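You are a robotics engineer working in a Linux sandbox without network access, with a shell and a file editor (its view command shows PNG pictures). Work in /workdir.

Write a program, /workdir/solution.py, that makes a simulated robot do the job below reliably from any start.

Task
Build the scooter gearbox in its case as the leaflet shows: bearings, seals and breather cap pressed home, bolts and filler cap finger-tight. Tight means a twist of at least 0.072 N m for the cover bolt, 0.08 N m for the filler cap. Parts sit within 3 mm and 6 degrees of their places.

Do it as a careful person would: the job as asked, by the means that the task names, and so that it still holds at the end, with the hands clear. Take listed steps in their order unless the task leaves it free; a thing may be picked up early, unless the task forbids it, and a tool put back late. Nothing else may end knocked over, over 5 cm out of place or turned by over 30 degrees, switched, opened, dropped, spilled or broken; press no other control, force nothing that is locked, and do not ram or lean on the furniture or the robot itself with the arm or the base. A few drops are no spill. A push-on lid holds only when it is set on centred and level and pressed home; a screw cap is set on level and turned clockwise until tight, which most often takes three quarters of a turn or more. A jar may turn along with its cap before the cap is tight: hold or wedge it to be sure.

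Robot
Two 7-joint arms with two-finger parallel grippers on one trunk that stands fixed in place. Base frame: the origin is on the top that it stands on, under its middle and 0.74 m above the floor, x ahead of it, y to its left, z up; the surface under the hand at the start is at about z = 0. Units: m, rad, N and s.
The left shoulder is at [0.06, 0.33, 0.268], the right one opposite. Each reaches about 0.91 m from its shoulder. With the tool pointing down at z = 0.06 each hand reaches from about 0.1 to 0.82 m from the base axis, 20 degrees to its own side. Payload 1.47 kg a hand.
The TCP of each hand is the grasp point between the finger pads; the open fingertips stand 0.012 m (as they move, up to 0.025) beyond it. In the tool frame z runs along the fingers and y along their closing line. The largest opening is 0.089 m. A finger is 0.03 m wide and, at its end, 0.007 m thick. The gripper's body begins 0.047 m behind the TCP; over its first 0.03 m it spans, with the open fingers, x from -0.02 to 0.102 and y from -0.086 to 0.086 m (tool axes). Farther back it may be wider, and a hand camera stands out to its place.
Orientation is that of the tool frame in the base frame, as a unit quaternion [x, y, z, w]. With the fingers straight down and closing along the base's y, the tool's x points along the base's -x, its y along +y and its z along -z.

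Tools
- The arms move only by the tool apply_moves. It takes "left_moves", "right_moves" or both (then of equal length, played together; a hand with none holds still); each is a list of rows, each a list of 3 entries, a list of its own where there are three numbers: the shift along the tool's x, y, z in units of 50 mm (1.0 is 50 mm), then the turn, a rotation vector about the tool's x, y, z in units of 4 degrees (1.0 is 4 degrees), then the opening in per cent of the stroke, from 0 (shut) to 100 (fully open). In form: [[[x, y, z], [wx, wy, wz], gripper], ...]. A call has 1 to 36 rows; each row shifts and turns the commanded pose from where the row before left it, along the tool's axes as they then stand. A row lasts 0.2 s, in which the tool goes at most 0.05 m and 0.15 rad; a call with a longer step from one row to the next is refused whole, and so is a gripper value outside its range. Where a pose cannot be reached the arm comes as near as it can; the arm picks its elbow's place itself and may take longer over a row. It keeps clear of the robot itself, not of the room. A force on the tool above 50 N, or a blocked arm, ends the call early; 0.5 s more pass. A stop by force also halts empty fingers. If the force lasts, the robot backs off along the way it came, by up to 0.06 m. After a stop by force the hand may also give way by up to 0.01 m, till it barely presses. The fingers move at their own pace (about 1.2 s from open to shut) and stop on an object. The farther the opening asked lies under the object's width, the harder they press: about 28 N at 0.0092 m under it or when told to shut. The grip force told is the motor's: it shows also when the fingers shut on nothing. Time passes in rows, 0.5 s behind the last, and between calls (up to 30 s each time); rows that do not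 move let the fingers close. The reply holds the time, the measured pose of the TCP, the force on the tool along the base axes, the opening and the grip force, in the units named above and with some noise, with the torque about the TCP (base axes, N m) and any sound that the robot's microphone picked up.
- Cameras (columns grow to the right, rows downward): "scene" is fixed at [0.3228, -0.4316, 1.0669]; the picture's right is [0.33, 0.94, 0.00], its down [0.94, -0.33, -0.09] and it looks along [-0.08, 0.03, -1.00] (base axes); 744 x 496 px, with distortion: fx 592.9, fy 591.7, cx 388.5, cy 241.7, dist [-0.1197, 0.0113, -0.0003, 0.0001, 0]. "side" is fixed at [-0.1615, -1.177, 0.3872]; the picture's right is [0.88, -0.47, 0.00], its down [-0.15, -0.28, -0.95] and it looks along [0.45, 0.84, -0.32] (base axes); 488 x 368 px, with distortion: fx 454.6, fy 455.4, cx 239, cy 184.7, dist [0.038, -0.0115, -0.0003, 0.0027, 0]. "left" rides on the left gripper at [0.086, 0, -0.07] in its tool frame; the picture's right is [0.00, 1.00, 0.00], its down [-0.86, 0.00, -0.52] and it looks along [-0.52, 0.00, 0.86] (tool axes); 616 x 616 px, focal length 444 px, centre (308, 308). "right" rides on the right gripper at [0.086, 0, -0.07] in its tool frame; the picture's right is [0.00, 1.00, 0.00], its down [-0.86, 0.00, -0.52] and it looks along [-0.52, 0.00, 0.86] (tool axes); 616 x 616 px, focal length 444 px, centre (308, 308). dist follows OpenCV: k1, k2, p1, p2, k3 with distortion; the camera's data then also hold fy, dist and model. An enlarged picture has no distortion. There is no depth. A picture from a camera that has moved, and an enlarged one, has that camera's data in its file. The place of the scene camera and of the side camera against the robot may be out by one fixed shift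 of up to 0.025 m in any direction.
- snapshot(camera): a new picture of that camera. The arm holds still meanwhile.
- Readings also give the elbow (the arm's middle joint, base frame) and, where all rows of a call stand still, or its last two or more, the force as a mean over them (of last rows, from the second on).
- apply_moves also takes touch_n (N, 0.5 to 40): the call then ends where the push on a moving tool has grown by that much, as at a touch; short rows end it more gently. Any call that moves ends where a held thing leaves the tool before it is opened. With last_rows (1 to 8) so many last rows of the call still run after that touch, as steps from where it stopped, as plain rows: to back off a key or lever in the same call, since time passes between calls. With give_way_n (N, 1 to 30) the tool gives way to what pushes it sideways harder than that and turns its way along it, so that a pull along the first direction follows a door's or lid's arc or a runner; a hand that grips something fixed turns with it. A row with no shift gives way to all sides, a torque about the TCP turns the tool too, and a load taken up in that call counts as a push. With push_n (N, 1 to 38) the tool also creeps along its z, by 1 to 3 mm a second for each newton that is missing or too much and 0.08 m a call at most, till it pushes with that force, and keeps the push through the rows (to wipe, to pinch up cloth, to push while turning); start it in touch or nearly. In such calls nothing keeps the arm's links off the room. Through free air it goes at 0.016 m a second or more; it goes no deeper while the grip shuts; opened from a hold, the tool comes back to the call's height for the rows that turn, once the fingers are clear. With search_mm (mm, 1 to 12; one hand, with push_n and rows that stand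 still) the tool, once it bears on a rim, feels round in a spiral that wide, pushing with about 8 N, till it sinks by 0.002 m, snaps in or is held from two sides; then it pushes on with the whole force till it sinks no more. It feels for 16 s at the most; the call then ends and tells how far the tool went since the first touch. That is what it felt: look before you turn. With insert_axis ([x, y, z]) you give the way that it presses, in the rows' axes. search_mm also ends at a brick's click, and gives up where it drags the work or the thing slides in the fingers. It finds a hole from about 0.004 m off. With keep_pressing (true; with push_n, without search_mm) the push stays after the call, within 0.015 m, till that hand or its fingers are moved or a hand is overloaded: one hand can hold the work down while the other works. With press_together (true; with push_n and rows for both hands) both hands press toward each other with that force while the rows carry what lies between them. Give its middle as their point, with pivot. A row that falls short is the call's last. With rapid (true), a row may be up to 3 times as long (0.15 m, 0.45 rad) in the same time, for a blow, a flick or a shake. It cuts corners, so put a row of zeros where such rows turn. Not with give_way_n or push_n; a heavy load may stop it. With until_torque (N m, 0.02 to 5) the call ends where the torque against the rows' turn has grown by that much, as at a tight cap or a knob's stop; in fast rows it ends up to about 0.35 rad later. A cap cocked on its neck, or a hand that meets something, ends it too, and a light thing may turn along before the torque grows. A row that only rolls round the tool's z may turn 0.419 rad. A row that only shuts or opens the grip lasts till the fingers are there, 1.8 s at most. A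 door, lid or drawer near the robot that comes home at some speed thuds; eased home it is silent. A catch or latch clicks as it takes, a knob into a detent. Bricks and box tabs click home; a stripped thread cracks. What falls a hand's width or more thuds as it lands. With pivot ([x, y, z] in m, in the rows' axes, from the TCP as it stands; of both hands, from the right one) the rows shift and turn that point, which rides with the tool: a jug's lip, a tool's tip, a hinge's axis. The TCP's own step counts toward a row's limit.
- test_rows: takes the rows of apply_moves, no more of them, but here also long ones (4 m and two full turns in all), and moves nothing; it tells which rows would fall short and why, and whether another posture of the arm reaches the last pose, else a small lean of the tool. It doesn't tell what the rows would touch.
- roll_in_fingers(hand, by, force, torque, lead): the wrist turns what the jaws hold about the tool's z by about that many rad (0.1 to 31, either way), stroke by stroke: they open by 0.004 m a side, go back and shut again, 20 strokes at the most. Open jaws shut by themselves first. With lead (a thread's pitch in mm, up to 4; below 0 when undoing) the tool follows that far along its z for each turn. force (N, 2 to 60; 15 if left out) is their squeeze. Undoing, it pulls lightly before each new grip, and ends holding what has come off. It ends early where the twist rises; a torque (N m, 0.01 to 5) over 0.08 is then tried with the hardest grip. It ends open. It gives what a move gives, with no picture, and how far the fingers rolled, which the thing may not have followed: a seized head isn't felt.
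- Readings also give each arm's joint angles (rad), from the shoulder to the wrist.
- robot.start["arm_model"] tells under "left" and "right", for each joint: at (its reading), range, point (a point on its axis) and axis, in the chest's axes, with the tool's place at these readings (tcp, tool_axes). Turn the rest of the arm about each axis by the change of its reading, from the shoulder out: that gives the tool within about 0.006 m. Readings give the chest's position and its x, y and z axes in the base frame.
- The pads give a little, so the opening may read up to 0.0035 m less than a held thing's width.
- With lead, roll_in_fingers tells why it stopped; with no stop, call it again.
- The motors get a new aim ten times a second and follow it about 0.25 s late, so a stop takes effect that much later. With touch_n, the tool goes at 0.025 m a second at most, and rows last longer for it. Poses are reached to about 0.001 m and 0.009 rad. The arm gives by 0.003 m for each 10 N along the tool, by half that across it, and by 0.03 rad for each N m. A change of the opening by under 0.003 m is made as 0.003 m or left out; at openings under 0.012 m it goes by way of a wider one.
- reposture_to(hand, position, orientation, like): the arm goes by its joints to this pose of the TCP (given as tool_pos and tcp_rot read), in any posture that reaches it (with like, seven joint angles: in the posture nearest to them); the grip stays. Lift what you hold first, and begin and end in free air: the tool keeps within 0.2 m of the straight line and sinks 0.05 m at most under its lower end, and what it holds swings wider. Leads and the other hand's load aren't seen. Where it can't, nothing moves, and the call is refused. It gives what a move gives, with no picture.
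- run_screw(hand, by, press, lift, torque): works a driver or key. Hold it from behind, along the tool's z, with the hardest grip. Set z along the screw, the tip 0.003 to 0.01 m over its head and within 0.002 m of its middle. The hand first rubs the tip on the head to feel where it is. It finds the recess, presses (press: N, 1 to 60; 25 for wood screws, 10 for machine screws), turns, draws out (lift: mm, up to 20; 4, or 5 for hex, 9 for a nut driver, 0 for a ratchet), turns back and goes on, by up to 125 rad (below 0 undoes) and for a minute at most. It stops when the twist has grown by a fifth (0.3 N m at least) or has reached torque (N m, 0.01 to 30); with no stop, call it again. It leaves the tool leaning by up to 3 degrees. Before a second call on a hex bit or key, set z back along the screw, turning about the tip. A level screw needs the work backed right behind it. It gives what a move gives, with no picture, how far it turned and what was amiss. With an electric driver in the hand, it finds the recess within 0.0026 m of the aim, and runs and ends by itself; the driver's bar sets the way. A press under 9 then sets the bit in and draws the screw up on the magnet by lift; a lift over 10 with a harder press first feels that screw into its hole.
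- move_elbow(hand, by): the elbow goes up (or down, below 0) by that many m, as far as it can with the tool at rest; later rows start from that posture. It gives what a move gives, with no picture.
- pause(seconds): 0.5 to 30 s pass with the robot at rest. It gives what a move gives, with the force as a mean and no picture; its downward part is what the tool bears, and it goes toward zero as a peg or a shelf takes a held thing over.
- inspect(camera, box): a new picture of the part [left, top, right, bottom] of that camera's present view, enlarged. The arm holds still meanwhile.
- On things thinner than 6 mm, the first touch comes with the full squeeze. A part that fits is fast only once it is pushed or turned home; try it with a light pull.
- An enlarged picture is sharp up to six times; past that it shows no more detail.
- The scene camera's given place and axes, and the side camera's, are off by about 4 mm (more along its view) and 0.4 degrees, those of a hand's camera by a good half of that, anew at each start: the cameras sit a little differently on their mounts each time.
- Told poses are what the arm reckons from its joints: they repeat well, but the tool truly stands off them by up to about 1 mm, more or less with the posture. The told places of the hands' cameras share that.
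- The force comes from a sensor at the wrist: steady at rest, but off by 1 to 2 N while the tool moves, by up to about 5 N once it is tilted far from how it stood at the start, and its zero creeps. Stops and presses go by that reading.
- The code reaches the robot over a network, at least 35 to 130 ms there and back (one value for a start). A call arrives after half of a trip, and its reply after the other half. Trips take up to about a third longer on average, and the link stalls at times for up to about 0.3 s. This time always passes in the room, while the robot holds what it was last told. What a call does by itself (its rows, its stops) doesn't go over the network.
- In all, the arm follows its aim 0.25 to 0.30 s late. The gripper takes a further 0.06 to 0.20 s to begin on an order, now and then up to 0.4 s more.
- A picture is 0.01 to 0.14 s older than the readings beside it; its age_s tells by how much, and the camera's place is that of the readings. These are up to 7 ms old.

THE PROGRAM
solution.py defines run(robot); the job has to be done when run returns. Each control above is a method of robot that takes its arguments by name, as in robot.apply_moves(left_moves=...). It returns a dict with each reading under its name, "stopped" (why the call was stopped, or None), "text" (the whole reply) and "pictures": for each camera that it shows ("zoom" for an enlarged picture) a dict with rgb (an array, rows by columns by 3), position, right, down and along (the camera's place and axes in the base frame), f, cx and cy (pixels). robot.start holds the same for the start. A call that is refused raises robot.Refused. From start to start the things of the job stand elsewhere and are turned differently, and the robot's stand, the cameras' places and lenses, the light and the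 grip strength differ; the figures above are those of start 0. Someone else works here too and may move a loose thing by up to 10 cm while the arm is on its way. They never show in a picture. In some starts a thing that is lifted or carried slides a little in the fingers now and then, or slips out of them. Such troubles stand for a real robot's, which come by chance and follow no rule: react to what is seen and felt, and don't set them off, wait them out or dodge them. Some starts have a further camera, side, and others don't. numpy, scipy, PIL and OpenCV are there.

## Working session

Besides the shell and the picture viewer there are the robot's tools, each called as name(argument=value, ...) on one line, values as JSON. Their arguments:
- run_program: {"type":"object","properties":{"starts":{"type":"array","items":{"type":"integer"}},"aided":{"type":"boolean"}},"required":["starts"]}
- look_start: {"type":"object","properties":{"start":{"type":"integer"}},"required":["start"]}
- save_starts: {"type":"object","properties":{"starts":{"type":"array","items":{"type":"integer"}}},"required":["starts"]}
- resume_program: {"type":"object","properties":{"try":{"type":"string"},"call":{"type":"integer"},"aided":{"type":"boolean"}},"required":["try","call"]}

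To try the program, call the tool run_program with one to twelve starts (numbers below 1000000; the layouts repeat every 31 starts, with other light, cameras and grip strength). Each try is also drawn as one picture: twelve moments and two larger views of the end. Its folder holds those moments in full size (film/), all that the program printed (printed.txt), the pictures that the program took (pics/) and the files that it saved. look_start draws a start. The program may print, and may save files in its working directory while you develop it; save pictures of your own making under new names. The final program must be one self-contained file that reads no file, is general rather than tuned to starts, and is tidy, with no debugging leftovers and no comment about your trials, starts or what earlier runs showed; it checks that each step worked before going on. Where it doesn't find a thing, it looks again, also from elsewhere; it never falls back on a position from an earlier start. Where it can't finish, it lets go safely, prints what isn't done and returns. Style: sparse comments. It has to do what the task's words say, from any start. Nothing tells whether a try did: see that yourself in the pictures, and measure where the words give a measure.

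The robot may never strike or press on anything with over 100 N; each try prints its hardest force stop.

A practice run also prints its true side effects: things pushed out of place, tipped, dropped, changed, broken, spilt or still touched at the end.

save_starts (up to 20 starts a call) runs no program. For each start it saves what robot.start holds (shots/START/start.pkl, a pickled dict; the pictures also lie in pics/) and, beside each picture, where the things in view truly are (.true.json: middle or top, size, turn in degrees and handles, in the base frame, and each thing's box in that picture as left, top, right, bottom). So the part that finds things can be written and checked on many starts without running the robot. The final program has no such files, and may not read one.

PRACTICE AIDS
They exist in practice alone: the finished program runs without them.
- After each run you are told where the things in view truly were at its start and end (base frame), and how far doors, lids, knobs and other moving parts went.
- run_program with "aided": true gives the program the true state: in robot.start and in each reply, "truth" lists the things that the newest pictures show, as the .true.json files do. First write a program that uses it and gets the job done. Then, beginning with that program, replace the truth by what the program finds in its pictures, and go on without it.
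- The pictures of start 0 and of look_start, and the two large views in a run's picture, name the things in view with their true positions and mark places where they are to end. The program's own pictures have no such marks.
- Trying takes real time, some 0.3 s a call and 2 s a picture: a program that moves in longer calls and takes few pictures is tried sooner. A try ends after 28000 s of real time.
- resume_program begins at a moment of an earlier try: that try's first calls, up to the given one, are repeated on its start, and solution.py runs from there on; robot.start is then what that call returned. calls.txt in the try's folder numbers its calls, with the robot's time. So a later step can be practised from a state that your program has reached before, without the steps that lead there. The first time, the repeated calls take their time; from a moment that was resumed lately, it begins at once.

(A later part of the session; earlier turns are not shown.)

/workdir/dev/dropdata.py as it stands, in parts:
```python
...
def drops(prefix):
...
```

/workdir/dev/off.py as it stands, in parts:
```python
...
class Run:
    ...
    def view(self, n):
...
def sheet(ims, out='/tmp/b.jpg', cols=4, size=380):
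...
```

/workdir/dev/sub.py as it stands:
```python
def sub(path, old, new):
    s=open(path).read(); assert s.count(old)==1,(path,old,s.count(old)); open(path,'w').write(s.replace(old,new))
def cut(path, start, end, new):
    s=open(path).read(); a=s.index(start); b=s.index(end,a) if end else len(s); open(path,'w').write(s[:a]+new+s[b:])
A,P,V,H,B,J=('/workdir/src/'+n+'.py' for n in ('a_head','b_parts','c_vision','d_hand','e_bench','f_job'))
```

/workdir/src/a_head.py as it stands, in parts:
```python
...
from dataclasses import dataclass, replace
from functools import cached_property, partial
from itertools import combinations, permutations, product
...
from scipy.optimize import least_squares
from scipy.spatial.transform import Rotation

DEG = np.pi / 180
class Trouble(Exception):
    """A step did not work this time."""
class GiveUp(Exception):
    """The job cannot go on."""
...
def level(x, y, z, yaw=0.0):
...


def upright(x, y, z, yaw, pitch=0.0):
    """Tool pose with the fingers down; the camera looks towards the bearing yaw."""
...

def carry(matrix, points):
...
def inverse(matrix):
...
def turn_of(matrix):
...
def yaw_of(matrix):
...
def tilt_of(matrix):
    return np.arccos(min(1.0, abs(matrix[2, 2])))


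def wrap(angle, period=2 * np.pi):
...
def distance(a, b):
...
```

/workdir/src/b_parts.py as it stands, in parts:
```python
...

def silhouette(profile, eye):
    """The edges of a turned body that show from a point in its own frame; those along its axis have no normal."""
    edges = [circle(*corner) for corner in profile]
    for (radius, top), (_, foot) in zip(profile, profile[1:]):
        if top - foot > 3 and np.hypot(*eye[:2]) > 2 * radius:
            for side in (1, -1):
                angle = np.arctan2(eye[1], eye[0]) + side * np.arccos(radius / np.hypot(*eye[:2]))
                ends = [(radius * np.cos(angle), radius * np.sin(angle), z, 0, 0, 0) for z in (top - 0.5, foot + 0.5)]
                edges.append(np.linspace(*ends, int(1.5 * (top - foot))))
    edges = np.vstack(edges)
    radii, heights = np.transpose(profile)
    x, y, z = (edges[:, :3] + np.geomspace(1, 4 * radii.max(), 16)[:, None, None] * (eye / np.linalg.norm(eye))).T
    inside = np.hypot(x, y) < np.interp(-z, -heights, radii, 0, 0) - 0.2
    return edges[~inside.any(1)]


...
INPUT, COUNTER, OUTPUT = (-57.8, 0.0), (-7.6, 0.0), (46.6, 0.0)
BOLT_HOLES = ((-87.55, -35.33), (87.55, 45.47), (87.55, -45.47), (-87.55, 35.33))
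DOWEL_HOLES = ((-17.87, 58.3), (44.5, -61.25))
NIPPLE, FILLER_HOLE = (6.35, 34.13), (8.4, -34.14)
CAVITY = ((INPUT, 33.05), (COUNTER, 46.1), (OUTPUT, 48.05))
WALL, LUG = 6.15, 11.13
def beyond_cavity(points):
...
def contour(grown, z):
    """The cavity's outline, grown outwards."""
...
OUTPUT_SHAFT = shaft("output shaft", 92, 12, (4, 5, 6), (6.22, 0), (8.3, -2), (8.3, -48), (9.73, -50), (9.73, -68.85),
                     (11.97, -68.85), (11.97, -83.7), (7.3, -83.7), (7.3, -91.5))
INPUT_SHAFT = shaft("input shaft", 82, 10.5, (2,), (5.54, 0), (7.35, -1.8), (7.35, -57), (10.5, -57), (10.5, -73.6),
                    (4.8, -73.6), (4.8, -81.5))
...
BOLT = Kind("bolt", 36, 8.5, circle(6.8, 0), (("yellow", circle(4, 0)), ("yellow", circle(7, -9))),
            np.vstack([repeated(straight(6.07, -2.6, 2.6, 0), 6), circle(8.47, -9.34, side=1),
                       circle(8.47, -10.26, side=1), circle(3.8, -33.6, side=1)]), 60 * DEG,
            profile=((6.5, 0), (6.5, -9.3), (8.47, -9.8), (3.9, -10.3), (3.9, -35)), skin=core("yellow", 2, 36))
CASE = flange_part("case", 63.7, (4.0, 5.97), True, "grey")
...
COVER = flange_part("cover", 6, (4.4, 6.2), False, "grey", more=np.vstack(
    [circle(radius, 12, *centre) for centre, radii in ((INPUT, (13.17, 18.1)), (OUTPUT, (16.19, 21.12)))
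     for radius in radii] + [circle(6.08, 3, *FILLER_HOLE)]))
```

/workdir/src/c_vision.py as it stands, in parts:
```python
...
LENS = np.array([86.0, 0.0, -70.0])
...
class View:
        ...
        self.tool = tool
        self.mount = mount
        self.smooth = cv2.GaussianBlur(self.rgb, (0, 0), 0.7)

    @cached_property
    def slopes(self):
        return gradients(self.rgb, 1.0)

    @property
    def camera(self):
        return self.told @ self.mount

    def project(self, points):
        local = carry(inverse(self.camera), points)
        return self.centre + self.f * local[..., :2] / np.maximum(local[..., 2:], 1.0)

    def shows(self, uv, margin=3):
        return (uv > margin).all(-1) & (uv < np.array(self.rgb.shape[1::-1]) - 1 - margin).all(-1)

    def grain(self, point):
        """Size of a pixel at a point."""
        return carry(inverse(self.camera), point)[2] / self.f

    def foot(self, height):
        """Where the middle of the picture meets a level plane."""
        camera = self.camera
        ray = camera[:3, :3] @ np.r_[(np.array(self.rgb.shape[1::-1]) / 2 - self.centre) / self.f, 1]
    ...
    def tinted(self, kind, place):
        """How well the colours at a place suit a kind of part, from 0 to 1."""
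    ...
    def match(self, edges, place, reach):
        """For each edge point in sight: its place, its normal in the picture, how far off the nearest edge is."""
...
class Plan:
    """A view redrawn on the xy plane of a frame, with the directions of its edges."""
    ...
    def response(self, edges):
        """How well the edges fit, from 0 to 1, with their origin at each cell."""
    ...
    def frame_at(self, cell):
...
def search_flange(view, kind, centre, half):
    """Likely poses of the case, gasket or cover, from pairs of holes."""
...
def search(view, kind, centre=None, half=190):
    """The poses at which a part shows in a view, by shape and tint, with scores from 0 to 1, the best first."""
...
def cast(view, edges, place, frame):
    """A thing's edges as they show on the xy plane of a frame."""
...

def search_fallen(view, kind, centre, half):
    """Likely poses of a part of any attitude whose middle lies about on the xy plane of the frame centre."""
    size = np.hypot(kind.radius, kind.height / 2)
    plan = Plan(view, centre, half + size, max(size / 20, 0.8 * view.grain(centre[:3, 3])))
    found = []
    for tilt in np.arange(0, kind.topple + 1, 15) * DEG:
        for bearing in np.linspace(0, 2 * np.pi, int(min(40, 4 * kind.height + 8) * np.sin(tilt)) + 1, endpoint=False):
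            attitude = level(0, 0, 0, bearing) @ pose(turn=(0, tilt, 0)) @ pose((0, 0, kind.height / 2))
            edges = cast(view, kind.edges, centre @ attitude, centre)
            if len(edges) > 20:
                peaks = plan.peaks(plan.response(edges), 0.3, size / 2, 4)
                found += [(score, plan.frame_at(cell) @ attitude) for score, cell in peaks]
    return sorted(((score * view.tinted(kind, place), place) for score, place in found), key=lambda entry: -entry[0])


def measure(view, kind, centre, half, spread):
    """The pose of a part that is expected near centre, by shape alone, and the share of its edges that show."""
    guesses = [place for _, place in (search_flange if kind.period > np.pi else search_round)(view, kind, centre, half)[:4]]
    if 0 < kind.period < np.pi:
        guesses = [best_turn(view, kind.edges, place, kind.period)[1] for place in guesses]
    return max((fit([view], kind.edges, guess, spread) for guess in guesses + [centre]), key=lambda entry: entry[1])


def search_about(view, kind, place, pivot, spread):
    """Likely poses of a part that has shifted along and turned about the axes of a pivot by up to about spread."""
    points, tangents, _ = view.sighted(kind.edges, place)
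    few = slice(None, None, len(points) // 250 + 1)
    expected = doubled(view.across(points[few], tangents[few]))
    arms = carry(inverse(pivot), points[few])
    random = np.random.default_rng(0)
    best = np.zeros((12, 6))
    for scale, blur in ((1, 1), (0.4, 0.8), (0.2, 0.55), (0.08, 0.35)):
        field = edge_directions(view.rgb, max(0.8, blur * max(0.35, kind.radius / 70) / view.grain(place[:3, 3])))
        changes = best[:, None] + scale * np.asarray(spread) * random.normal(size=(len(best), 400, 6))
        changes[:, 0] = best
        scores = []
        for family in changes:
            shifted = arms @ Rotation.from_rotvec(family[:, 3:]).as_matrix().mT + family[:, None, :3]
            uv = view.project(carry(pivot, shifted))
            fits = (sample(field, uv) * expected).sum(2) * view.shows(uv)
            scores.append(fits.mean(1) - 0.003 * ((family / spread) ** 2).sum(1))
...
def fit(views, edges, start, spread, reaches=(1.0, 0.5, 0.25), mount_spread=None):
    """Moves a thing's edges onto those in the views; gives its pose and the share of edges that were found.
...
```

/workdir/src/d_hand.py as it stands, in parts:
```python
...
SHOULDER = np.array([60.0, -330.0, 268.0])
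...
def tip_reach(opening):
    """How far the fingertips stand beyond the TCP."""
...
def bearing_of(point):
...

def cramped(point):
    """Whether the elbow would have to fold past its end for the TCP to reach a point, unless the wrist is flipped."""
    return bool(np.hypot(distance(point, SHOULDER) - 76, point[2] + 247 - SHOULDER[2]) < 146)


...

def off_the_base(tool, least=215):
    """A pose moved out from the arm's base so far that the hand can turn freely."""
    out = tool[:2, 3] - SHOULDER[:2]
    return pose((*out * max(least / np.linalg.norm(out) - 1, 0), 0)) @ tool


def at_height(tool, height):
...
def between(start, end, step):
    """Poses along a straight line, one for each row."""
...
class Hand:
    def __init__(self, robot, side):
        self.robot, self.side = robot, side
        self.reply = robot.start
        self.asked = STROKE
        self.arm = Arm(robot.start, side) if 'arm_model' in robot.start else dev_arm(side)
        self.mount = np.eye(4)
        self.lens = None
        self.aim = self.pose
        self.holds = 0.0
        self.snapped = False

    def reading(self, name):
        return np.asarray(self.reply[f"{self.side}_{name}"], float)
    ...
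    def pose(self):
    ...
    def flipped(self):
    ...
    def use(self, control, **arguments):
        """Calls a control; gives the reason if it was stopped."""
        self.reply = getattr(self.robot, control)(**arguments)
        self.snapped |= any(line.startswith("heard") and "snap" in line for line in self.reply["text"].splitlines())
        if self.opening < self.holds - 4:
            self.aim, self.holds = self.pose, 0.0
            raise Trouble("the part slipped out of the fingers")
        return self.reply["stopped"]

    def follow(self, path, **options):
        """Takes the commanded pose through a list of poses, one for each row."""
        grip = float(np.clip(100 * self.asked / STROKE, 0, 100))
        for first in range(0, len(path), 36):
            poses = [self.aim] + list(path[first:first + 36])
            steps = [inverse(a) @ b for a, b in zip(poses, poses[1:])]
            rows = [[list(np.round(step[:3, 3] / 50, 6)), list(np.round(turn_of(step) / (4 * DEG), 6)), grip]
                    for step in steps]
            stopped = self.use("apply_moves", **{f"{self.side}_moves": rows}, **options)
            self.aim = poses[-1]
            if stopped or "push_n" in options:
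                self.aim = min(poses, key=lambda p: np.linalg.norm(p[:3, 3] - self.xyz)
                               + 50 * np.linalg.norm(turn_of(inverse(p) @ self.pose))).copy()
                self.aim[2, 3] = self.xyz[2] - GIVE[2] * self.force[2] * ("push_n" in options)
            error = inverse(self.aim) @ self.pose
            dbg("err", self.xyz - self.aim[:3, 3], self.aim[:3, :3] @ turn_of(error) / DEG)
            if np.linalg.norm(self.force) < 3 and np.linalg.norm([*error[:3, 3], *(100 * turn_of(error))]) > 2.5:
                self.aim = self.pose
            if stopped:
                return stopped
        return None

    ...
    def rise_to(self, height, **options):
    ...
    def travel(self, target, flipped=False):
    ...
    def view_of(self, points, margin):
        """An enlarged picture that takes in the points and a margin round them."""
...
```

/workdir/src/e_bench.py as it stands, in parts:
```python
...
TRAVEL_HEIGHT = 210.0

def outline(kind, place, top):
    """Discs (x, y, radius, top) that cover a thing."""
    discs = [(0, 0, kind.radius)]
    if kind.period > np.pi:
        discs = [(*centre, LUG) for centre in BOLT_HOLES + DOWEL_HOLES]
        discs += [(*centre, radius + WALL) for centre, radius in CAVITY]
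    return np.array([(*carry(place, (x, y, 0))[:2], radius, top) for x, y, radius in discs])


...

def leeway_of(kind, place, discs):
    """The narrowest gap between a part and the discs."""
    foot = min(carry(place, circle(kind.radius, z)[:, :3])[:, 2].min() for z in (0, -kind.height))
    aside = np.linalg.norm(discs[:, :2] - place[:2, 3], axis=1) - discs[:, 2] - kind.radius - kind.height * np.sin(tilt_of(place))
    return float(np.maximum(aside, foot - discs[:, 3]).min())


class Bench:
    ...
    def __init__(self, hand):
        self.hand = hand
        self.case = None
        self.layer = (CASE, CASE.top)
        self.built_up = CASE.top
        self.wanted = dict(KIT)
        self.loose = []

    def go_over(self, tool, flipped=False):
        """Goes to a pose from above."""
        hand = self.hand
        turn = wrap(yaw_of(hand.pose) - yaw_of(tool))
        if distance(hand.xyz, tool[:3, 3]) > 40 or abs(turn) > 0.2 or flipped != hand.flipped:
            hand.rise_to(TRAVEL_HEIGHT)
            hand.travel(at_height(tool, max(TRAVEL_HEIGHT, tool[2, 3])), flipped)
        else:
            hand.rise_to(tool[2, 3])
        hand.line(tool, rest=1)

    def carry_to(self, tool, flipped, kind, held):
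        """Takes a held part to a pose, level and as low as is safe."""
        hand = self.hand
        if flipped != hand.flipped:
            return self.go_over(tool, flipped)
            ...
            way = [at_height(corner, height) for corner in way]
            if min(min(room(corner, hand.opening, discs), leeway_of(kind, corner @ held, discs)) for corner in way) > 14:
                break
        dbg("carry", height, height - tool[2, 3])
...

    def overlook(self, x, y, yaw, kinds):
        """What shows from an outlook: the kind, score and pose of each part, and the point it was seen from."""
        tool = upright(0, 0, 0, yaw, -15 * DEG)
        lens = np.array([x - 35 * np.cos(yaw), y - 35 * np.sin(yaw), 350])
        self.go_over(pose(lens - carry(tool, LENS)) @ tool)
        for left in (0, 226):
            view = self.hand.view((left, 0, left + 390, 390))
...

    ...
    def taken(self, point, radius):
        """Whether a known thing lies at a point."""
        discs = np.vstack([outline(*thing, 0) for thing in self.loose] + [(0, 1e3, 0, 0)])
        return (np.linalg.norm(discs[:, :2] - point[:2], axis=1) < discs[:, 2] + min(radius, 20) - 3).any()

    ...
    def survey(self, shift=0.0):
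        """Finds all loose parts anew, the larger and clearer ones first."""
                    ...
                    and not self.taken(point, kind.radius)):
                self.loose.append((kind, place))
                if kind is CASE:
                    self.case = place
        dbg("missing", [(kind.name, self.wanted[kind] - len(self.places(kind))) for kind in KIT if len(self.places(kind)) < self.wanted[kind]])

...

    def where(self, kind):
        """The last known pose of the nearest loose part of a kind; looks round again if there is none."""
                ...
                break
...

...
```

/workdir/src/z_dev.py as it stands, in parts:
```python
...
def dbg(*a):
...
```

```bash
cd /workdir && cat > /tmp/t.py <<'E'
exec(open('/workdir/dev/off.py').read()); exec(open('/workdir/dev/dropdata.py').read())
D=drops('034')+drops('035')
ims=[]
for run,kind,i in (('510','medium bearing',0),('510','input shaft',0),('503','bolt',1),('504','bolt',0)):
    r=[r for r in D if r['run'].endswith(run) and r['kind']==kind][i]
    ims.append(Run(r['run']).view(r['calls'][1]).rgb[...,::-1])
sheet(ims,cols=2,size=616)
E
python /tmp/t.py
```

```text
(no output)
```

View /tmp/b.jpg

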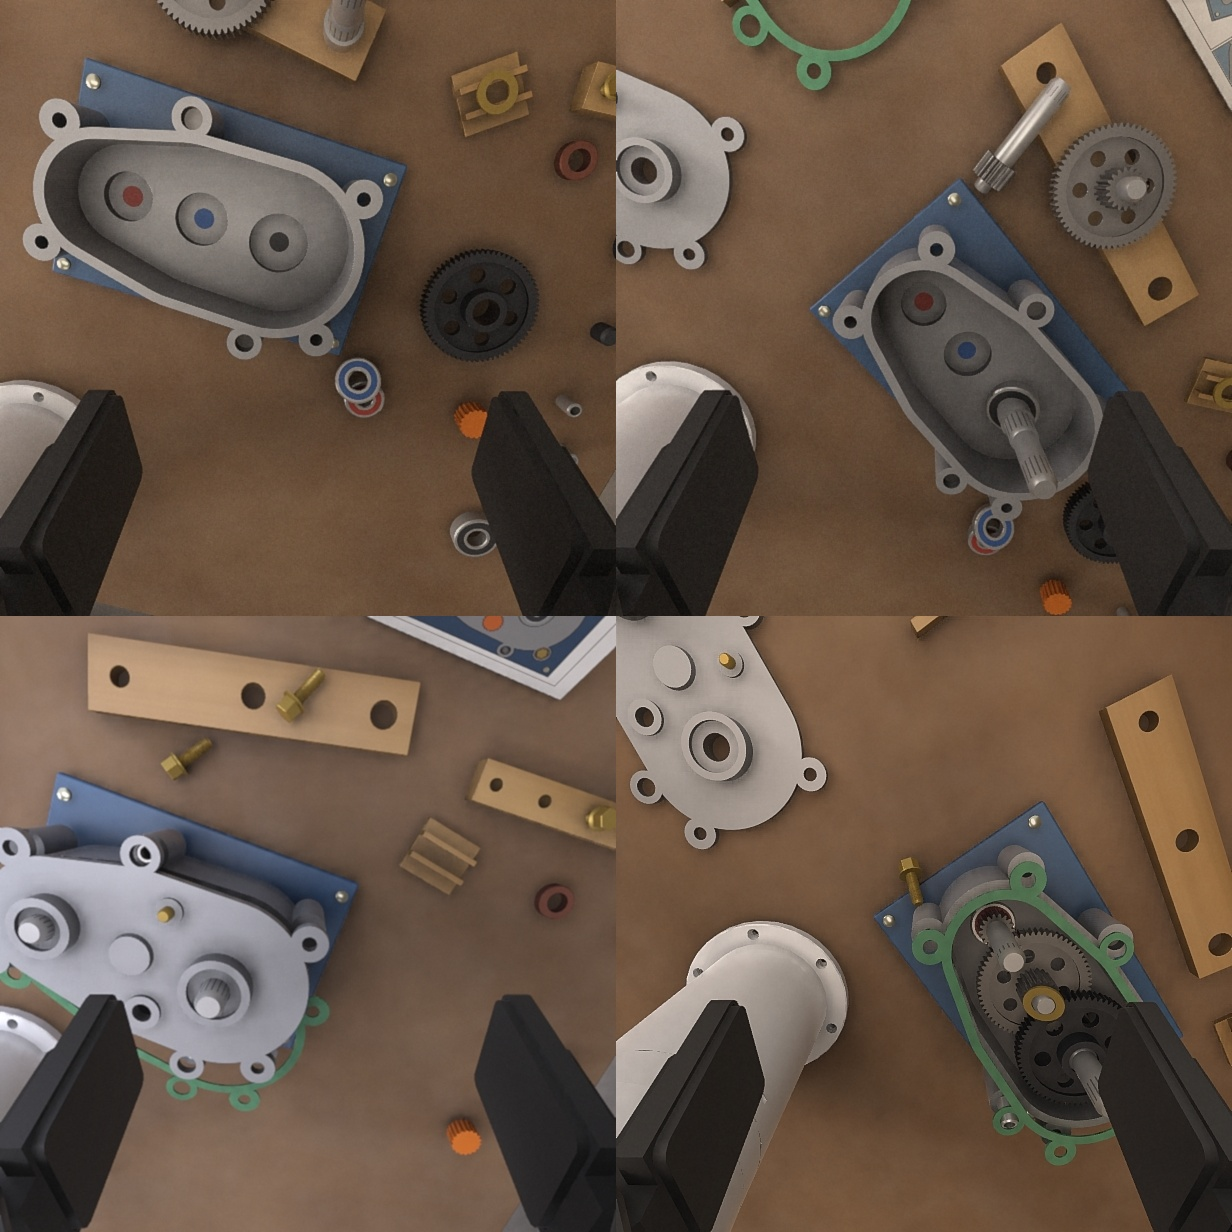

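```bash
cd /workdir && python - <<'E'
exec(open('/workdir/dev/sub.py').read())
sub(P,'''    edges = np.vstack(edges)
    radii, heights = np.transpose(profile)
    x, y, z = (edges[:, :3] + np.geomspace(1, 4 * radii.max(), 16)[:, None, None] * (eye / np.linalg.norm(eye))).T
    inside = np.hypot(x, y) < np.interp(-z, -heights, radii, 0, 0) - 0.2
    return edges[~inside.any(1)]
''','''    edges = np.vstack(edges)
    steps = np.geomspace(1, 4 * max(profile)[0], 16)[:, None] * eye / np.linalg.norm(eye)
    return edges[~within(profile, edges[:, None, :3] + steps, 0.2).any(1)]
''')
sub(P,'''def silhouette(profile, eye):''','''def within(profile, points, depth):
    """Which points lie that deep in a turned body."""
    radii, heights = np.transpose(profile)
    return np.hypot(points[..., 0], points[..., 1]) < np.interp(-points[..., 2], -heights, radii, 0, 0) - depth


def silhouette(profile, eye):''')
sub(P,'''    @property
    def top(self):
        return self.height + self.raised
''','''    @property
    def top(self):
        return self.height + self.raised

    @property
    def size(self):
        return float(np.hypot(self.radius, self.height / 2))

    def middle(self, place):
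        return carry(place, (0, 0, -self.height / 2))
''')
cut(V,'def search_fallen(','def measure(','''def search_fallen(view, kind, centre, half):
    """Likely poses, with scores, of a part of any attitude whose middle lies about on the xy plane of a frame."""
    if not kind.profile:
        return search(view, kind, centre, half)
    plan = Plan(view, centre, half + kind.size, max(kind.size / 20, 0.8 * view.grain(centre[:3, 3])))
    found = []
    for tilt in np.arange(0, kind.topple + 1, 15) * DEG:
        for bearing in np.linspace(0, 2 * np.pi, int(min(40, 4 * kind.height + 8) * np.sin(tilt)) + 1, endpoint=False):
            attitude = level(0, 0, 0, bearing) @ pose(turn=(0, tilt, 0)) @ pose((0, 0, kind.height / 2))
            edges = cast(view, kind.edges, centre @ attitude, centre)
            if len(edges) > 20:
                peaks = plan.peaks(plan.response(edges), 0.3, kind.size / 2, 4)
                found += [((score - 0.25) * len(edges) ** 0.5, plan.frame_at(cell) @ attitude) for score, cell in peaks]
    return [(score * view.tinted(kind, place), place) for score, place in found]


def leading(scored, count, alike):
    """The best of some scored poses, without those that are like a better one."""
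    places = []
    for score, place in sorted(scored, key=lambda entry: -entry[0]):
        if score > 0 and len(places) < count and not any(alike(place, other) for other in places):
            places.append(place)
    return places


def settle(views, kind, guesses):
    """Fits poses of any attitude to the views; gives them with how well they suit the worst view, the best first."""
    places = [fit(views, kind.edges, guess, (6, 6, 6, 0.15, 0.15, 0.03), (2.5, 1.2, 0.6))[0] for guess in guesses]
    scores = [min(view.tinted(kind, place) ** 0.5 * np.mean([0, *view.match(kind.edges, place, 0.3)[3]]) for view in views)
              for place in places]
    return sorted(zip(scores, places), key=lambda entry: -entry[0])


def along_sight(first, second, kind, place):
    """Moves a pose along the first view's line of sight to where it suits the second view best."""
    sight = kind.middle(place) - first.camera[:3, 3]
    return max((pose(sight * share) @ place for share in np.linspace(-0.07, 0.07, 21)),
               key=lambda slid: np.mean([0, *second.match(kind.edges, slid, 0.8)[3]]))


''')
E
cat > dev/t17.py <<'E'
exec(open('/workdir/dev/off.py').read()); exec(open('/workdir/dev/dropdata.py').read())
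import time
from multiprocessing import Pool
KINDS={k.name:k for k in list(globals().values()) if isinstance(k,Kind)}
def one(r):
    cv2.setNumThreads(1)
    k=KINDS[r['kind']].fallen; R=Run(r['run']); t=r['true']; c=1000*np.array(t[1])
    vs=[R.view(n) for n in r['calls']]; v,w=vs[0],vs[2]
    if not v.shows(v.project(c),60): v,w=w,v
    if not v.shows(v.project(c),60): return None
    if not w.shows(w.project(c),40): w=vs[1] if w is vs[0] else vs[3]
    t0=time.time(); z0=min(k.radius,k.height/2); h=min(z0+np.array((0,24,46,68)),key=lambda z:abs(z-c[2]))
    rng=np.random.default_rng(1); x,y=c[:2]+rng.uniform(-45,45,2)
    F=search_fallen(v,k,level(x,y,h),60); t1=time.time()
    top=leading(F,4,lambda a,b:distance(k.middle(a),k.middle(b))<10)
    out=f"{r['run'][-3:]} {r['kind'][:13]:13s} z{c[2]:3.0f} t{t[3]:3d} {t1-t0:.0f}s"
    for p in top:
        G=leading(search_fallen(v,k,level(*k.middle(p)),8),6,lambda a,b:a[:3,2]@b[:3,2]>0.95)
        S=settle([v],k,G)
        if not S: continue
        S2=settle([v,w],k,[along_sight(v,w,k,q) for _,q in S[:3]])
        q=S2[0][1]; e=k.middle(q)-c
        good=np.linalg.norm(e)<8
        out+=f" |{'*' if good else ''}{S[0][0]:.2f} {S2[0][0]:.2f}"+(f" e{np.linalg.norm(e):.1f} t{np.arccos(q[2,2])/DEG:.0f}" if good else '')
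    return out+f' {time.time()-t1:.0f}s'
D=[r for r in drops('034')+drops('035') if r['true'] and (r['true'][3]>8 or r['true'][1][2]<.03) and (len(sys.argv)<2 or sys.argv[1] in r['kind'])]
with Pool(os.cpu_count()) as p:
    for o in p.imap(one,sorted(D,key=lambda r:r['kind'])):
        if o: print(o,flush=True)
E
time python dev/t17.py
```

```text
500 bolt          z  9 t 91 1s |*0.59 0.58 e1.9 t88 |*0.59 0.56 e1.9 t89 |*0.59 0.57 e1.9 t89 |0.33 0.29 3s
500 bolt          z  7 t 79 1s |*0.63 0.48 e6.1 t91 |*0.63 0.48 e1.8 t71 |0.48 0.36 |*0.57 0.41 e7.1 t41 3s
502 bolt          z 15 t 44 1s |*0.66 0.62 e0.2 t42 |*0.65 0.64 e0.3 t42 |*0.65 0.64 e0.3 t42 |*0.65 0.64 e0.3 t42 3s
503 bolt          z  7 t 79 1s |*0.60 0.55 e1.5 t76 |*0.58 0.55 e1.5 t76 |*0.64 0.55 e1.5 t76 |*0.58 0.55 e1.5 t76 3s
504 bolt          z 17 t132 1s |*0.73 0.40 e1.3 t130 |*0.73 0.40 e1.3 t130 |*0.72 0.40 e1.3 t130 |*0.73 0.40 e1.3 t130 3s
504 bolt          z  7 t 79 1s |0.47 0.37 |0.53 0.52 |0.56 0.42 |*0.55 0.34 e4.5 t89 3s
504 bolt          z  7 t 79 1s |*0.55 0.49 e2.0 t75 |*0.55 0.50 e1.9 t76 |0.30 0.11 |*0.50 0.48 e1.9 t75 3s
505 bolt          z 10 t102 1s |*0.66 0.66 e1.7 t98 |*0.63 0.66 e0.6 t106 |*0.67 0.67 e1.6 t98 |*0.67 0.67 e1.6 t98 3s
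505 bolt          z  7 t 79 1s |*0.67 0.55 e3.8 t67 |0.67 0.53 |*0.67 0.46 e3.2 t89 |*0.59 0.55 e3.8 t67 3s
506 bolt          z  7 t 79 1s |*0.63 0.64 e1.3 t77 |*0.65 0.64 e1.3 t77 |*0.65 0.64 e1.3 t77 |0.51 0.40 3s
506 bolt          z 78 t 21 1s |*0.52 0.53 e1.1 t24 |0.56 0.00 |0.34 0.00 |*0.48 0.50 e1.0 t23 3s
506 bolt          z 65 t103 1s |*0.59 0.52 e1.2 t99 |0.60 0.64 |*0.58 0.53 e1.1 t99 |0.51 0.47 3s
506 bolt          z 32 t 83 1s |0.47 0.41 |0.50 0.49 |0.43 0.41 |0.47 0.37 3s
507 bolt          z 70 t 75 1s |*0.62 0.63 e0.8 t72 |*0.66 0.65 e0.8 t73 |*0.62 0.64 e0.8 t72 |0.56 0.31 3s
508 bolt          z  7 t 79 1s |*0.67 0.62 e1.4 t74 |*0.67 0.62 e1.4 t74 |*0.56 0.45 e2.6 t76 |0.04 0.00 3s
508 bolt          z 66 t103 1s |*0.76 0.68 e1.4 t103 |*0.76 0.68 e1.4 t103 |*0.76 0.68 e1.4 t103 |0.44 0.00 3s
508 bolt          z  7 t 79 1s |*0.66 0.53 e2.2 t77 |*0.66 0.53 e2.2 t77 |*0.66 0.53 e2.2 t77 |*0.66 0.53 e2.2 t77 3s
509 bolt          z 42 t180 1s |*0.66 0.67 e0.9 t179 |*0.66 0.67 e0.9 t179 |*0.69 0.67 e0.9 t179 |*0.63 0.67 e0.9 t179 3s
509 bolt          z 69 t 71 1s |0.64 0.59 |*0.72 0.62 e1.2 t70 |*0.72 0.62 e1.2 t70 |*0.72 0.62 e1.2 t70 3s
514 countershaft  z 26 t  0 0s |*0.42 0.41 e1.2 t1 |0.38 0.28 |*0.42 0.41 e1.2 t1 |0.28 0.24 2s
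517 countershaft  z 50 t 17 0s |0.29 0.25 |0.25 0.23 |*0.39 0.39 e2.4 t16 |0.34 0.26 2s
504 cover         z  9 t  0 0s |*0.92 0.92 e7.3 t0 0s
508 cover         z  9 t  0 0s |*0.92 0.88 e6.4 t0 0s
509 cover         z 16 t  6 0s 0s
503 dowel         z 71 t 15 2s |0.66 0.44 |*0.78 0.62 e2.7 t18 |0.39 0.27 |0.52 0.38 2s
503 dowel         z 70 t 31 2s |0.69 0.52 |*0.78 0.59 e3.6 t51 |0.59 0.38 |0.69 0.51 2s
504 dowel         z  6 t 90 2s |0.83 0.26 |0.82 0.34 |*0.74 0.70 e1.3 t87 |0.89 0.37 2s
504 dowel         z 70 t 26 2s |0.66 0.46 |0.72 0.42 |*0.63 0.60 e2.5 t43 |0.65 0.47 2s
507 dowel         z 71 t  9 2s |*0.89 0.68 e3.7 t25 |0.72 0.19 |*0.60 0.58 e3.5 t16 |0.62 0.46 2s
507 dowel         z 71 t  9 2s |*0.88 0.70 e2.5 t19 |0.70 0.00 |0.56 0.00 |0.56 0.31 2s
508 dowel         z  6 t 90 2s |0.89 0.66 |*0.73 0.75 e1.1 t90 |*0.91 0.75 e1.1 t90 |*0.73 0.74 e1.1 t90 2s
509 dowel         z 70 t 20 2s |0.65 0.61 |*0.83 0.73 e0.3 t21 |0.74 0.42 |0.70 0.63 2s
510 final gear    z 50 t 15 0s |*0.67 0.66 e1.1 t18 |0.34 0.35 |0.34 0.35 |0.35 0.33 2s
511 final gear    z 11 t  0 0s |*0.72 0.62 e1.4 t5 |0.39 0.36 |0.26 0.18 |0.30 0.26 2s
512 final gear    z 67 t 10 0s |*0.60 0.56 e1.0 t10 |0.30 0.28 |0.30 0.25 |0.29 0.29 2s
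513 final gear    z 50 t 22 0s |*0.66 0.65 e1.1 t24 |0.36 0.30 |0.29 0.25 |0.33 0.28 2s
514 final gear    z 11 t  0 0s |*0.68 0.66 e0.2 t3 |0.40 0.40 |0.29 0.18 |0.29 0.19 2s
517 final gear    z 67 t 19 0s |*0.56 0.56 e1.2 t15 |0.27 0.00 |*0.59 0.57 e0.3 t18 |0.27 0.24 2s
503 gasket        z 64 t 24 0s 0s
506 gasket        z 12 t  0 0s |0.54 0.54 0s
509 gasket        z 13 t  0 0s |*0.92 0.91 e2.5 t0 0s
510 input shaft   z 18 t 76 1s |0.74 0.53 |0.80 0.45 |*0.69 0.67 e0.7 t78 |*0.69 0.67 e0.7 t78 4s
512 input shaft   z 13 t100 1s |0.64 0.36 |*0.65 0.50 e3.8 t111 |*0.64 0.72 e1.2 t97 |0.42 0.25 3s
517 input shaft   z 34 t 91 1s |0.49 0.37 |0.41 0.37 |0.44 0.39 |0.53 0.37 4s
510 large bearing z 26 t 12 1s |*0.81 0.84 e0.9 t16 |0.43 0.34 |0.24 0.23 |0.18 0.15 3s
512 large bearing z 23 t  0 1s |*0.86 0.85 e0.7 t1 |0.43 0.36 |0.22 0.12 |0.28 0.23 3s
513 large bearing z  6 t  0 1s |*0.86 0.87 e1.0 t1 |*0.86 0.87 e1.0 t5 |*0.88 0.86 e1.0 t4 |*0.87 0.86 e1.0 t7 3s
510 medium bearin z 13 t 29 1s |*0.91 0.86 e0.8 t29 |*0.91 0.87 e0.8 t29 |0.31 0.18 |*0.90 0.86 e0.8 t29 3s
512 medium bearin z  6 t  0 1s |*0.89 0.88 e0.7 t9 |*0.88 0.86 e0.5 t1 |*0.88 0.86 e0.5 t1 |*0.89 0.88 e0.6 t7 3s
513 medium bearin z  6 t  0 1s |*0.87 0.87 e1.5 t7 |*0.88 0.87 e1.6 t7 |*0.87 0.87 e1.5 t7 |*0.80 0.87 e1.4 t7 3s
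510 small bearing z  5 t  0 1s |*0.84 0.84 e0.8 t1 |*0.85 0.84 e0.8 t1 |*0.83 0.83 e0.8 t1 |*0.84 0.88 e1.3 t7 3s
512 small bearing z  5 t  0 1s |*0.85 0.87 e1.3 t1 |*0.85 0.87 e1.3 t1 |*0.85 0.87 e1.3 t1 |*0.86 0.88 e1.1 t3 3s
513 small bearing z  5 t  0 1s |*0.86 0.84 e0.8 t4 |*0.86 0.85 e0.5 t8 |*0.86 0.84 e0.7 t7 |*0.86 0.85 e0.5 t8 3s
503 thrust washer z 67 t 25 0s |*0.88 0.78 e1.8 t23 |*0.87 0.82 e1.8 t23 |0.02 0.01 |0.03 0.01 1s
504 thrust washer z 67 t 23 0s |*0.86 0.86 e0.9 t22 |*0.88 0.85 e0.9 t22 |0.05 0.02 |*0.86 0.85 e0.9 t22 1s
506 thrust washer z  1 t  0 0s |*0.91 0.90 e1.4 t2 |0.05 0.04 |0.02 0.01 |0.02 0.01 1s
507 thrust washer z 27 t  9 0s |*0.88 0.87 e0.6 t9 |*0.88 0.87 e0.6 t9 |0.03 0.01 |0.02 0.02 1s
real	1m42.258s
user	3m17.678s
sys	0m0.877s
```

```bash
cd /workdir && rm -rf src_old && cp -r src src_old && python - <<'E'
exec(open('/workdir/dev/sub.py').read())
sub(A,'from functools import cached_property, partial','from functools import cache, cached_property, partial')
sub(A,'from scipy.spatial.transform','from scipy.spatial.distance import cdist\nfrom scipy.spatial.transform')
sub(A,'''    return np.arccos(min(1.0, abs(matrix[2, 2])))
''','''    return np.arccos(np.clip(matrix[2, 2], -1, 1))
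''')

# vision
sub(V,'''        return search(view, kind, centre, half)
    plan = Plan(view, centre, half + kind.size''','''        return search_flange(view, kind, centre, half)
    plan = Plan(view, centre, half + kind.size''')
sub(V,'''    places = [fit(views, kind.edges, guess, (6, 6, 6, 0.15, 0.15, 0.03), (2.5, 1.2, 0.6))[0] for guess in guesses]
''','''    reaches = np.geomspace(max(2.5, kind.size / 18), 0.35, 4)
    places = [fit(views, kind.edges, guess, (6, 6, 6, 0.15, 0.15, 0.03), reaches)[0] for guess in guesses]
''')

# hand
cut(H,'def cramped(point):','def off_the_base(','''def wrist_of(tool):
    return carry(tool, (0, 0, -247))


def span(tool):
    """Distance from the shoulder to the wrist's centre when the wrist is not flipped."""
    wrist = wrist_of(tool)
    return float(np.hypot(distance(wrist, SHOULDER) - 76, wrist[2] - SHOULDER[2]))


def cramped(tool):
    """Whether the elbow would have to fold past its end for a pose, unless the wrist is flipped."""
    return span(tool) < 146


def wrist_angle(tool, flipped):
    return wrap(bearing_of(wrist_of(tool)) + (0.75 if flipped else np.pi) - yaw_of(tool))


def strain(tool):
    """How awkward a pose is for the arm; 100 or more if it is out of reach."""
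    out = distance(wrist_of(tool), SHOULDER)
    inward = distance(tool[:3, 3], SHOULDER) - out
    beyond = out < 155 or span(tool) > 610 or inward > 150 or abs(wrist_angle(tool, cramped(tool))) > 2.7
    return 100 * beyond + 2 * cramped(tool) + max(inward, 0) / 30


def drawn_back(tool, by):
    """A pose moved back, as steeply as a part between the fingers allows."""
    way = tool[:3, (0, 2)] @ tool[2, (0, 2)]
    return pose(by * way / np.linalg.norm(way)) @ tool


''')
sub(H,'''        self.holds = 0.0
        self.snapped = False
''','''        self.holds = 0.0
        self.left_at = None
        self.snapped = False
''')
sub(H,'''        if self.opening < self.holds - 4:
            self.aim, self.holds = self.pose, 0.0
            raise Trouble("the part slipped out of the fingers")
''','''        if self.holds:
            self.left_at = self.xyz
        if self.opening < self.holds - 4:
            self.aim, self.holds = self.pose, 0.0
            raise Trouble("the part slipped out of the fingers")
        if "out of reach" in self.reply["text"]:
            self.aim = self.pose
            raise Trouble("the arm cannot reach there")
''')
sub(H,'''        for first in range(0, len(path), 36):
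            poses = [self.aim] + list(path[first:first + 36])
''','''        for first in range(0, len(path), 36):
            poses = [self.aim] + list(path[first:first + 36])
            poses[1:2] = between(*poses[:2], 48)[:37 - len(poses) + 1] if False else poses[1:2]
''') if False else None

# bench
cut(B,'def outline(','def leeway_of(','''def outline(kind, place):
    """Discs (x, y, radius, top) that cover a thing."""
    discs = [(0, 0, z, radius) for radius, z in kind.profile]
    if kind.period > np.pi:
        discs = [(*centre, 0, LUG) for centre in BOLT_HOLES + DOWEL_HOLES]
        discs += [(*centre, -38 if kind is CASE else 0, radius + WALL) for centre, radius in CAVITY]
    if kind is COVER:
        discs += [(*INPUT, 12, 18), (*OUTPUT, 12, 21), (*NIPPLE, 12, 7)]
    if kind is CASE:
        discs += [(*point[:3], WALL / 2) for point in contour(WALL / 2, 0)[::2]]
        discs += [(x, y, -54, 35) for x in (-83, -42, 0, 42, 83) for y in (-36, 36)]
    x, y, z = carry(place, np.array(discs)[:, :3]).T
    return np.c_[x, y, np.array(discs)[:, 3], z]


@cache
def hull(opening):
    """Points that fill the gripper and the wrist, in the tool's frame."""
    half = opening / 2
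    slices = ((-15, 15, half + 7, 0), (-11, 11, half + 14, 8), (-15, 15, half + 7, 20), (-20, 20, half + 24, 38),
              (-20, 20, half + 42, 48), (18, 102, 50, 68), (-45, 45, 60, 95), (-45, 45, 45, 140), (-50, 50, 50, 200))
    return np.array([(x, y, tip_reach(opening) - back) for first, last, width, back in slices
                     for x in np.linspace(first, last, 7) for y in np.linspace(-width, width, 9)])


def room(tool, opening, discs):
    """The narrowest gap between the gripper and the discs; a gap above a disc counts fourfold."""
    points = carry(tool, hull(round(opening)))
    discs = discs[discs[:, 3] > points[:, 2].min() - 10]
    gaps = np.maximum(cdist(points[:, :2], discs[:, :2]) - discs[:, 2], 4 * (points[:, 2:] - discs[:, 3]))
    return float(gaps.min())


''')
sub(B,'''        self.loose = []

    def go_over(self, tool, flipped=False):
        """Goes to a pose from above."""
        hand = self.hand
        turn = wrap(yaw_of(hand.pose) - yaw_of(tool))
        if distance(hand.xyz, tool[:3, 3]) > 40 or abs(turn) > 0.2 or flipped != hand.flipped:
            hand.rise_to(TRAVEL_HEIGHT)
            hand.travel(at_height(tool, max(TRAVEL_HEIGHT, tool[2, 3])), flipped)
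''','''        self.loose = []
        self.fitted = []
        self.stands = []
        self.last_seen = {}

    def go_over(self, tool, flipped=False, height=TRAVEL_HEIGHT):
        """Goes to a pose from above."""
        hand = self.hand
        turn = np.linalg.norm(turn_of(inverse(hand.pose) @ tool))
        if distance(hand.xyz, tool[:3, 3]) > 40 or turn > 0.2 or flipped != hand.flipped:
            hand.rise_to(height)
            hand.travel(at_height(tool, max(height, tool[2, 3])), flipped)
''')
sub(B,'''            if min(min(room(corner, hand.opening, discs), leeway_of(kind, corner @ held, discs)) for corner in way) > 14:
''','''            if min(min(room(at_height(corner, height - 10), hand.opening, discs), leeway_of(kind, corner @ held, discs))
                   for corner in way) > 14:
''')
sub(B,'''    def overlook(self, x, y, yaw, kinds):
        """What shows from an outlook: the kind, score and pose of each part, and the point it was seen from."""
        tool = upright(0, 0, 0, yaw, -15 * DEG)
        lens = np.array([x - 35 * np.cos(yaw), y - 35 * np.sin(yaw), 350])
        self.go_over(pose(lens - carry(tool, LENS)) @ tool)
''','''    def watch(self, x, y, yaw, short):
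        """Holds the camera high and so far short of a spot; gives the place of the lens."""
        tool = upright(0, 0, 0, yaw, -15 * DEG)
        lens = np.array([x - short * np.cos(yaw), y - short * np.sin(yaw), 350])
        self.go_over(pose(lens - carry(tool, LENS)) @ tool)
        return lens

    def overlook(self, x, y, yaw, kinds):
        """What shows from an outlook: the kind, score and pose of each part, and the point it was seen from."""
        lens = self.watch(x, y, yaw, 35)
''')
sub(B,'np.vstack([outline(*thing, 0) for thing in self.loose] + [(0, 1e3, 0, 0)])','np.vstack([outline(*thing) for thing in self.loose] + [(0, 1e3, 0, 0)])')
sub(B,'''                self.loose.append((kind, place))
                if kind is CASE:
''','''                self.loose.append((kind, place))
                self.last_seen[kind] = point
                if kind is CASE:
''')
cut(B,'    def where(self, kind):',None,'''    def note_stands(self):
        ends = [self.where(kind)[:2, 3] for kind in (INPUT_SHAFT, OUTPUT_SHAFT)]
        self.stands = [(*at, 25, 16) for at in np.linspace(*ends, 7)]
        self.stands += [(*place[:2, 3], 21, 16) for place in self.places(BOLT)]

    def where(self, kind):
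        """The pose of the nearest loose part of a kind; looks round again if one is missing."""
        for shift in (0, 50, -50):
            if len(self.places(kind)) < (1 if shift else self.wanted[kind]):
                self.survey(shift)
        if not self.places(kind):
            return self.hunt(kind, self.last_seen.get(kind, np.array([250, -430])))
        return min(self.places(kind), key=lambda place: distance(place[:3, 3], SHOULDER))

    def peer(self, spot, turn, short):
        """Points the camera down at a spot, from a side that is turned against the way to the arm's base."""
        x, y = off_the_base(level(min(spot[0], 420), np.clip(spot[1], -760, -90), 0), 230)[:2, 3]
        self.watch(x, y, bearing_of((x, y)) + np.pi + turn * DEG, short)

    def sightings(self, kind, spot):
        """Close views of what may be a stray part near a spot, each with the poses that suit it best."""
        look, lowest = kind.fallen, min(kind.radius, kind.height / 2)
        heights = [lowest] + [kind.top - kind.height / 2] * (kind.top - kind.height / 2 > lowest + 8)
        if beyond_cavity(carry(inverse(self.case), (*spot, 0))) < 90:
            heights += [lowest + 24, lowest + 46, lowest + 68]
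        view = self.hand.view_of([(*spot, z) for z in heights], 65 + kind.size)

        def same_spot(a, b):
            return distance(*view.project([kind.middle(a), kind.middle(b)])) * view.grain(a[:3, 3]) < 0.8 * kind.size

        others = [place for other, place in self.loose + self.fitted if other is kind]
        found = [(score, place) for z in heights for score, place in search_fallen(view, look, level(*spot, z), 60)
                 if not any(same_spot(place, other) for other in others)]
        for guess in leading(found, 6 if kind.profile else 1, same_spot):
            close = self.hand.view_of(kind.middle(guess), kind.size + 12)
            guesses = search_fallen(close, look, level(*kind.middle(guess)), 12)
            fits = settle([close], look, leading(guesses, 8, lambda a, b: a[:3, 2] @ b[:3, 2] > 0.95))
            dbg("sighting", kind.middle(guess), *[(round(s, 2), round(tilt_of(p) / DEG)) for s, p in fits[:3]])
            if fits and fits[0][0] > 0.4:
                yield close, [place for _, place in fits[:3]]

    def examine(self, kind, spot, turn):
        """The pose of a stray part near a spot, if two views from different sides agree on one."""
        self.peer(spot, turn, 0)
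        sightings, look = list(self.sightings(kind, spot)), kind.fallen
        for side in (-turn, 0) if sightings else ():
            self.peer(spot, side, 130)
            fits = []
            for close, guesses in sightings:
                other = self.hand.view_of(kind.middle(guesses[0]), kind.size + 15)
                fits += settle([close, other], look, [along_sight(close, other, look, guess) for guess in guesses])[:1]
                dbg("second", kind.middle(fits[-1][1]), fits[-1][0], tilt_of(fits[-1][1]) / DEG)
            score, place = max(fits, key=lambda entry: entry[0])
            if score > 0.45:
                return place
        return None

    def hunt(self, kind, near):
        """Finds a part that may lie in any attitude, beginning near a point."""
        steps = np.array(sorted(product(range(-2, 3), repeat=2), key=np.linalg.norm))
        for turn, shift in ((80, 0), (-80, 55)):
            for spot in near[:2] + shift + 110 * steps:
                if -80 < spot[0] < 560 and -850 < spot[1] < 20 and distance(spot, SHOULDER) > 40:
                    place = self.examine(kind, spot, turn)
                    if place is not None:
                        if kind.topple <= 90 and tilt_of(place) > 90 * DEG:
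                            place = place @ pose((0, 0, -kind.height), (np.pi, 0, 0))
                        return place
        raise GiveUp(f"the {kind.name} is nowhere to be seen")

    def obstacles(self, place):
        """Discs for all that stands round a place, the arm's base last; the leaflet stands close behind the parts."""
        discs = [outline(*thing) for thing in self.loose + self.fitted] + self.stands
        back = max(place[0, 3] + 40, self.case[0, 3] + 235)
        discs += [(back + 1000 + 0.3 * z, place[1, 3], 1000, z + 20) for z in range(0, 200, 20)]
        return np.vstack(discs + [(0, 0, 1e4, -1), (*SHOULDER[:2], 70, 400)])
''')
E
cat dev/sub.py; grep -n "tilt_of" src/*.py | cut -c1-150
```

```text
def sub(path, old, new):
    s=open(path).read(); assert s.count(old)==1,(path,old,s.count(old)); open(path,'w').write(s.replace(old,new))
def cut(path, start, end, new):
    s=open(path).read(); a=s.index(start); b=s.index(end,a) if end else len(s); open(path,'w').write(s[:a]+new+s[b:])
A,P,V,H,B,J=('/workdir/src/'+n+'.py' for n in ('a_head','b_parts','c_vision','d_hand','e_bench','f_job'))
src/a_head.py:62:def tilt_of(matrix):
src/e_bench.py:47:    aside = np.linalg.norm(discs[:, :2] - place[:2, 3], axis=1) - discs[:, 2] - kind.radius - kind.height * np.sin(tilt_of(place))
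src/e_bench.py:204:            dbg("sighting", kind.middle(guess), *[(round(s, 2), round(tilt_of(p) / DEG)) for s, p in fits[:3]])
src/e_bench.py:218:                dbg("second", kind.middle(fits[-1][1]), fits[-1][0], tilt_of(fits[-1][1]) / DEG)
src/e_bench.py:232:                        if kind.topple <= 90 and tilt_of(place) > 90 * DEG:
src/f_job.py:231:        if tilt_of(self.held) > 5 * DEG:
src/f_job.py:357:        if share < 0.35 or place[2, 3] > home[2, 3] + (3.5 if felt else 2) or tilt_of(place) > 4.5 * DEG:
```

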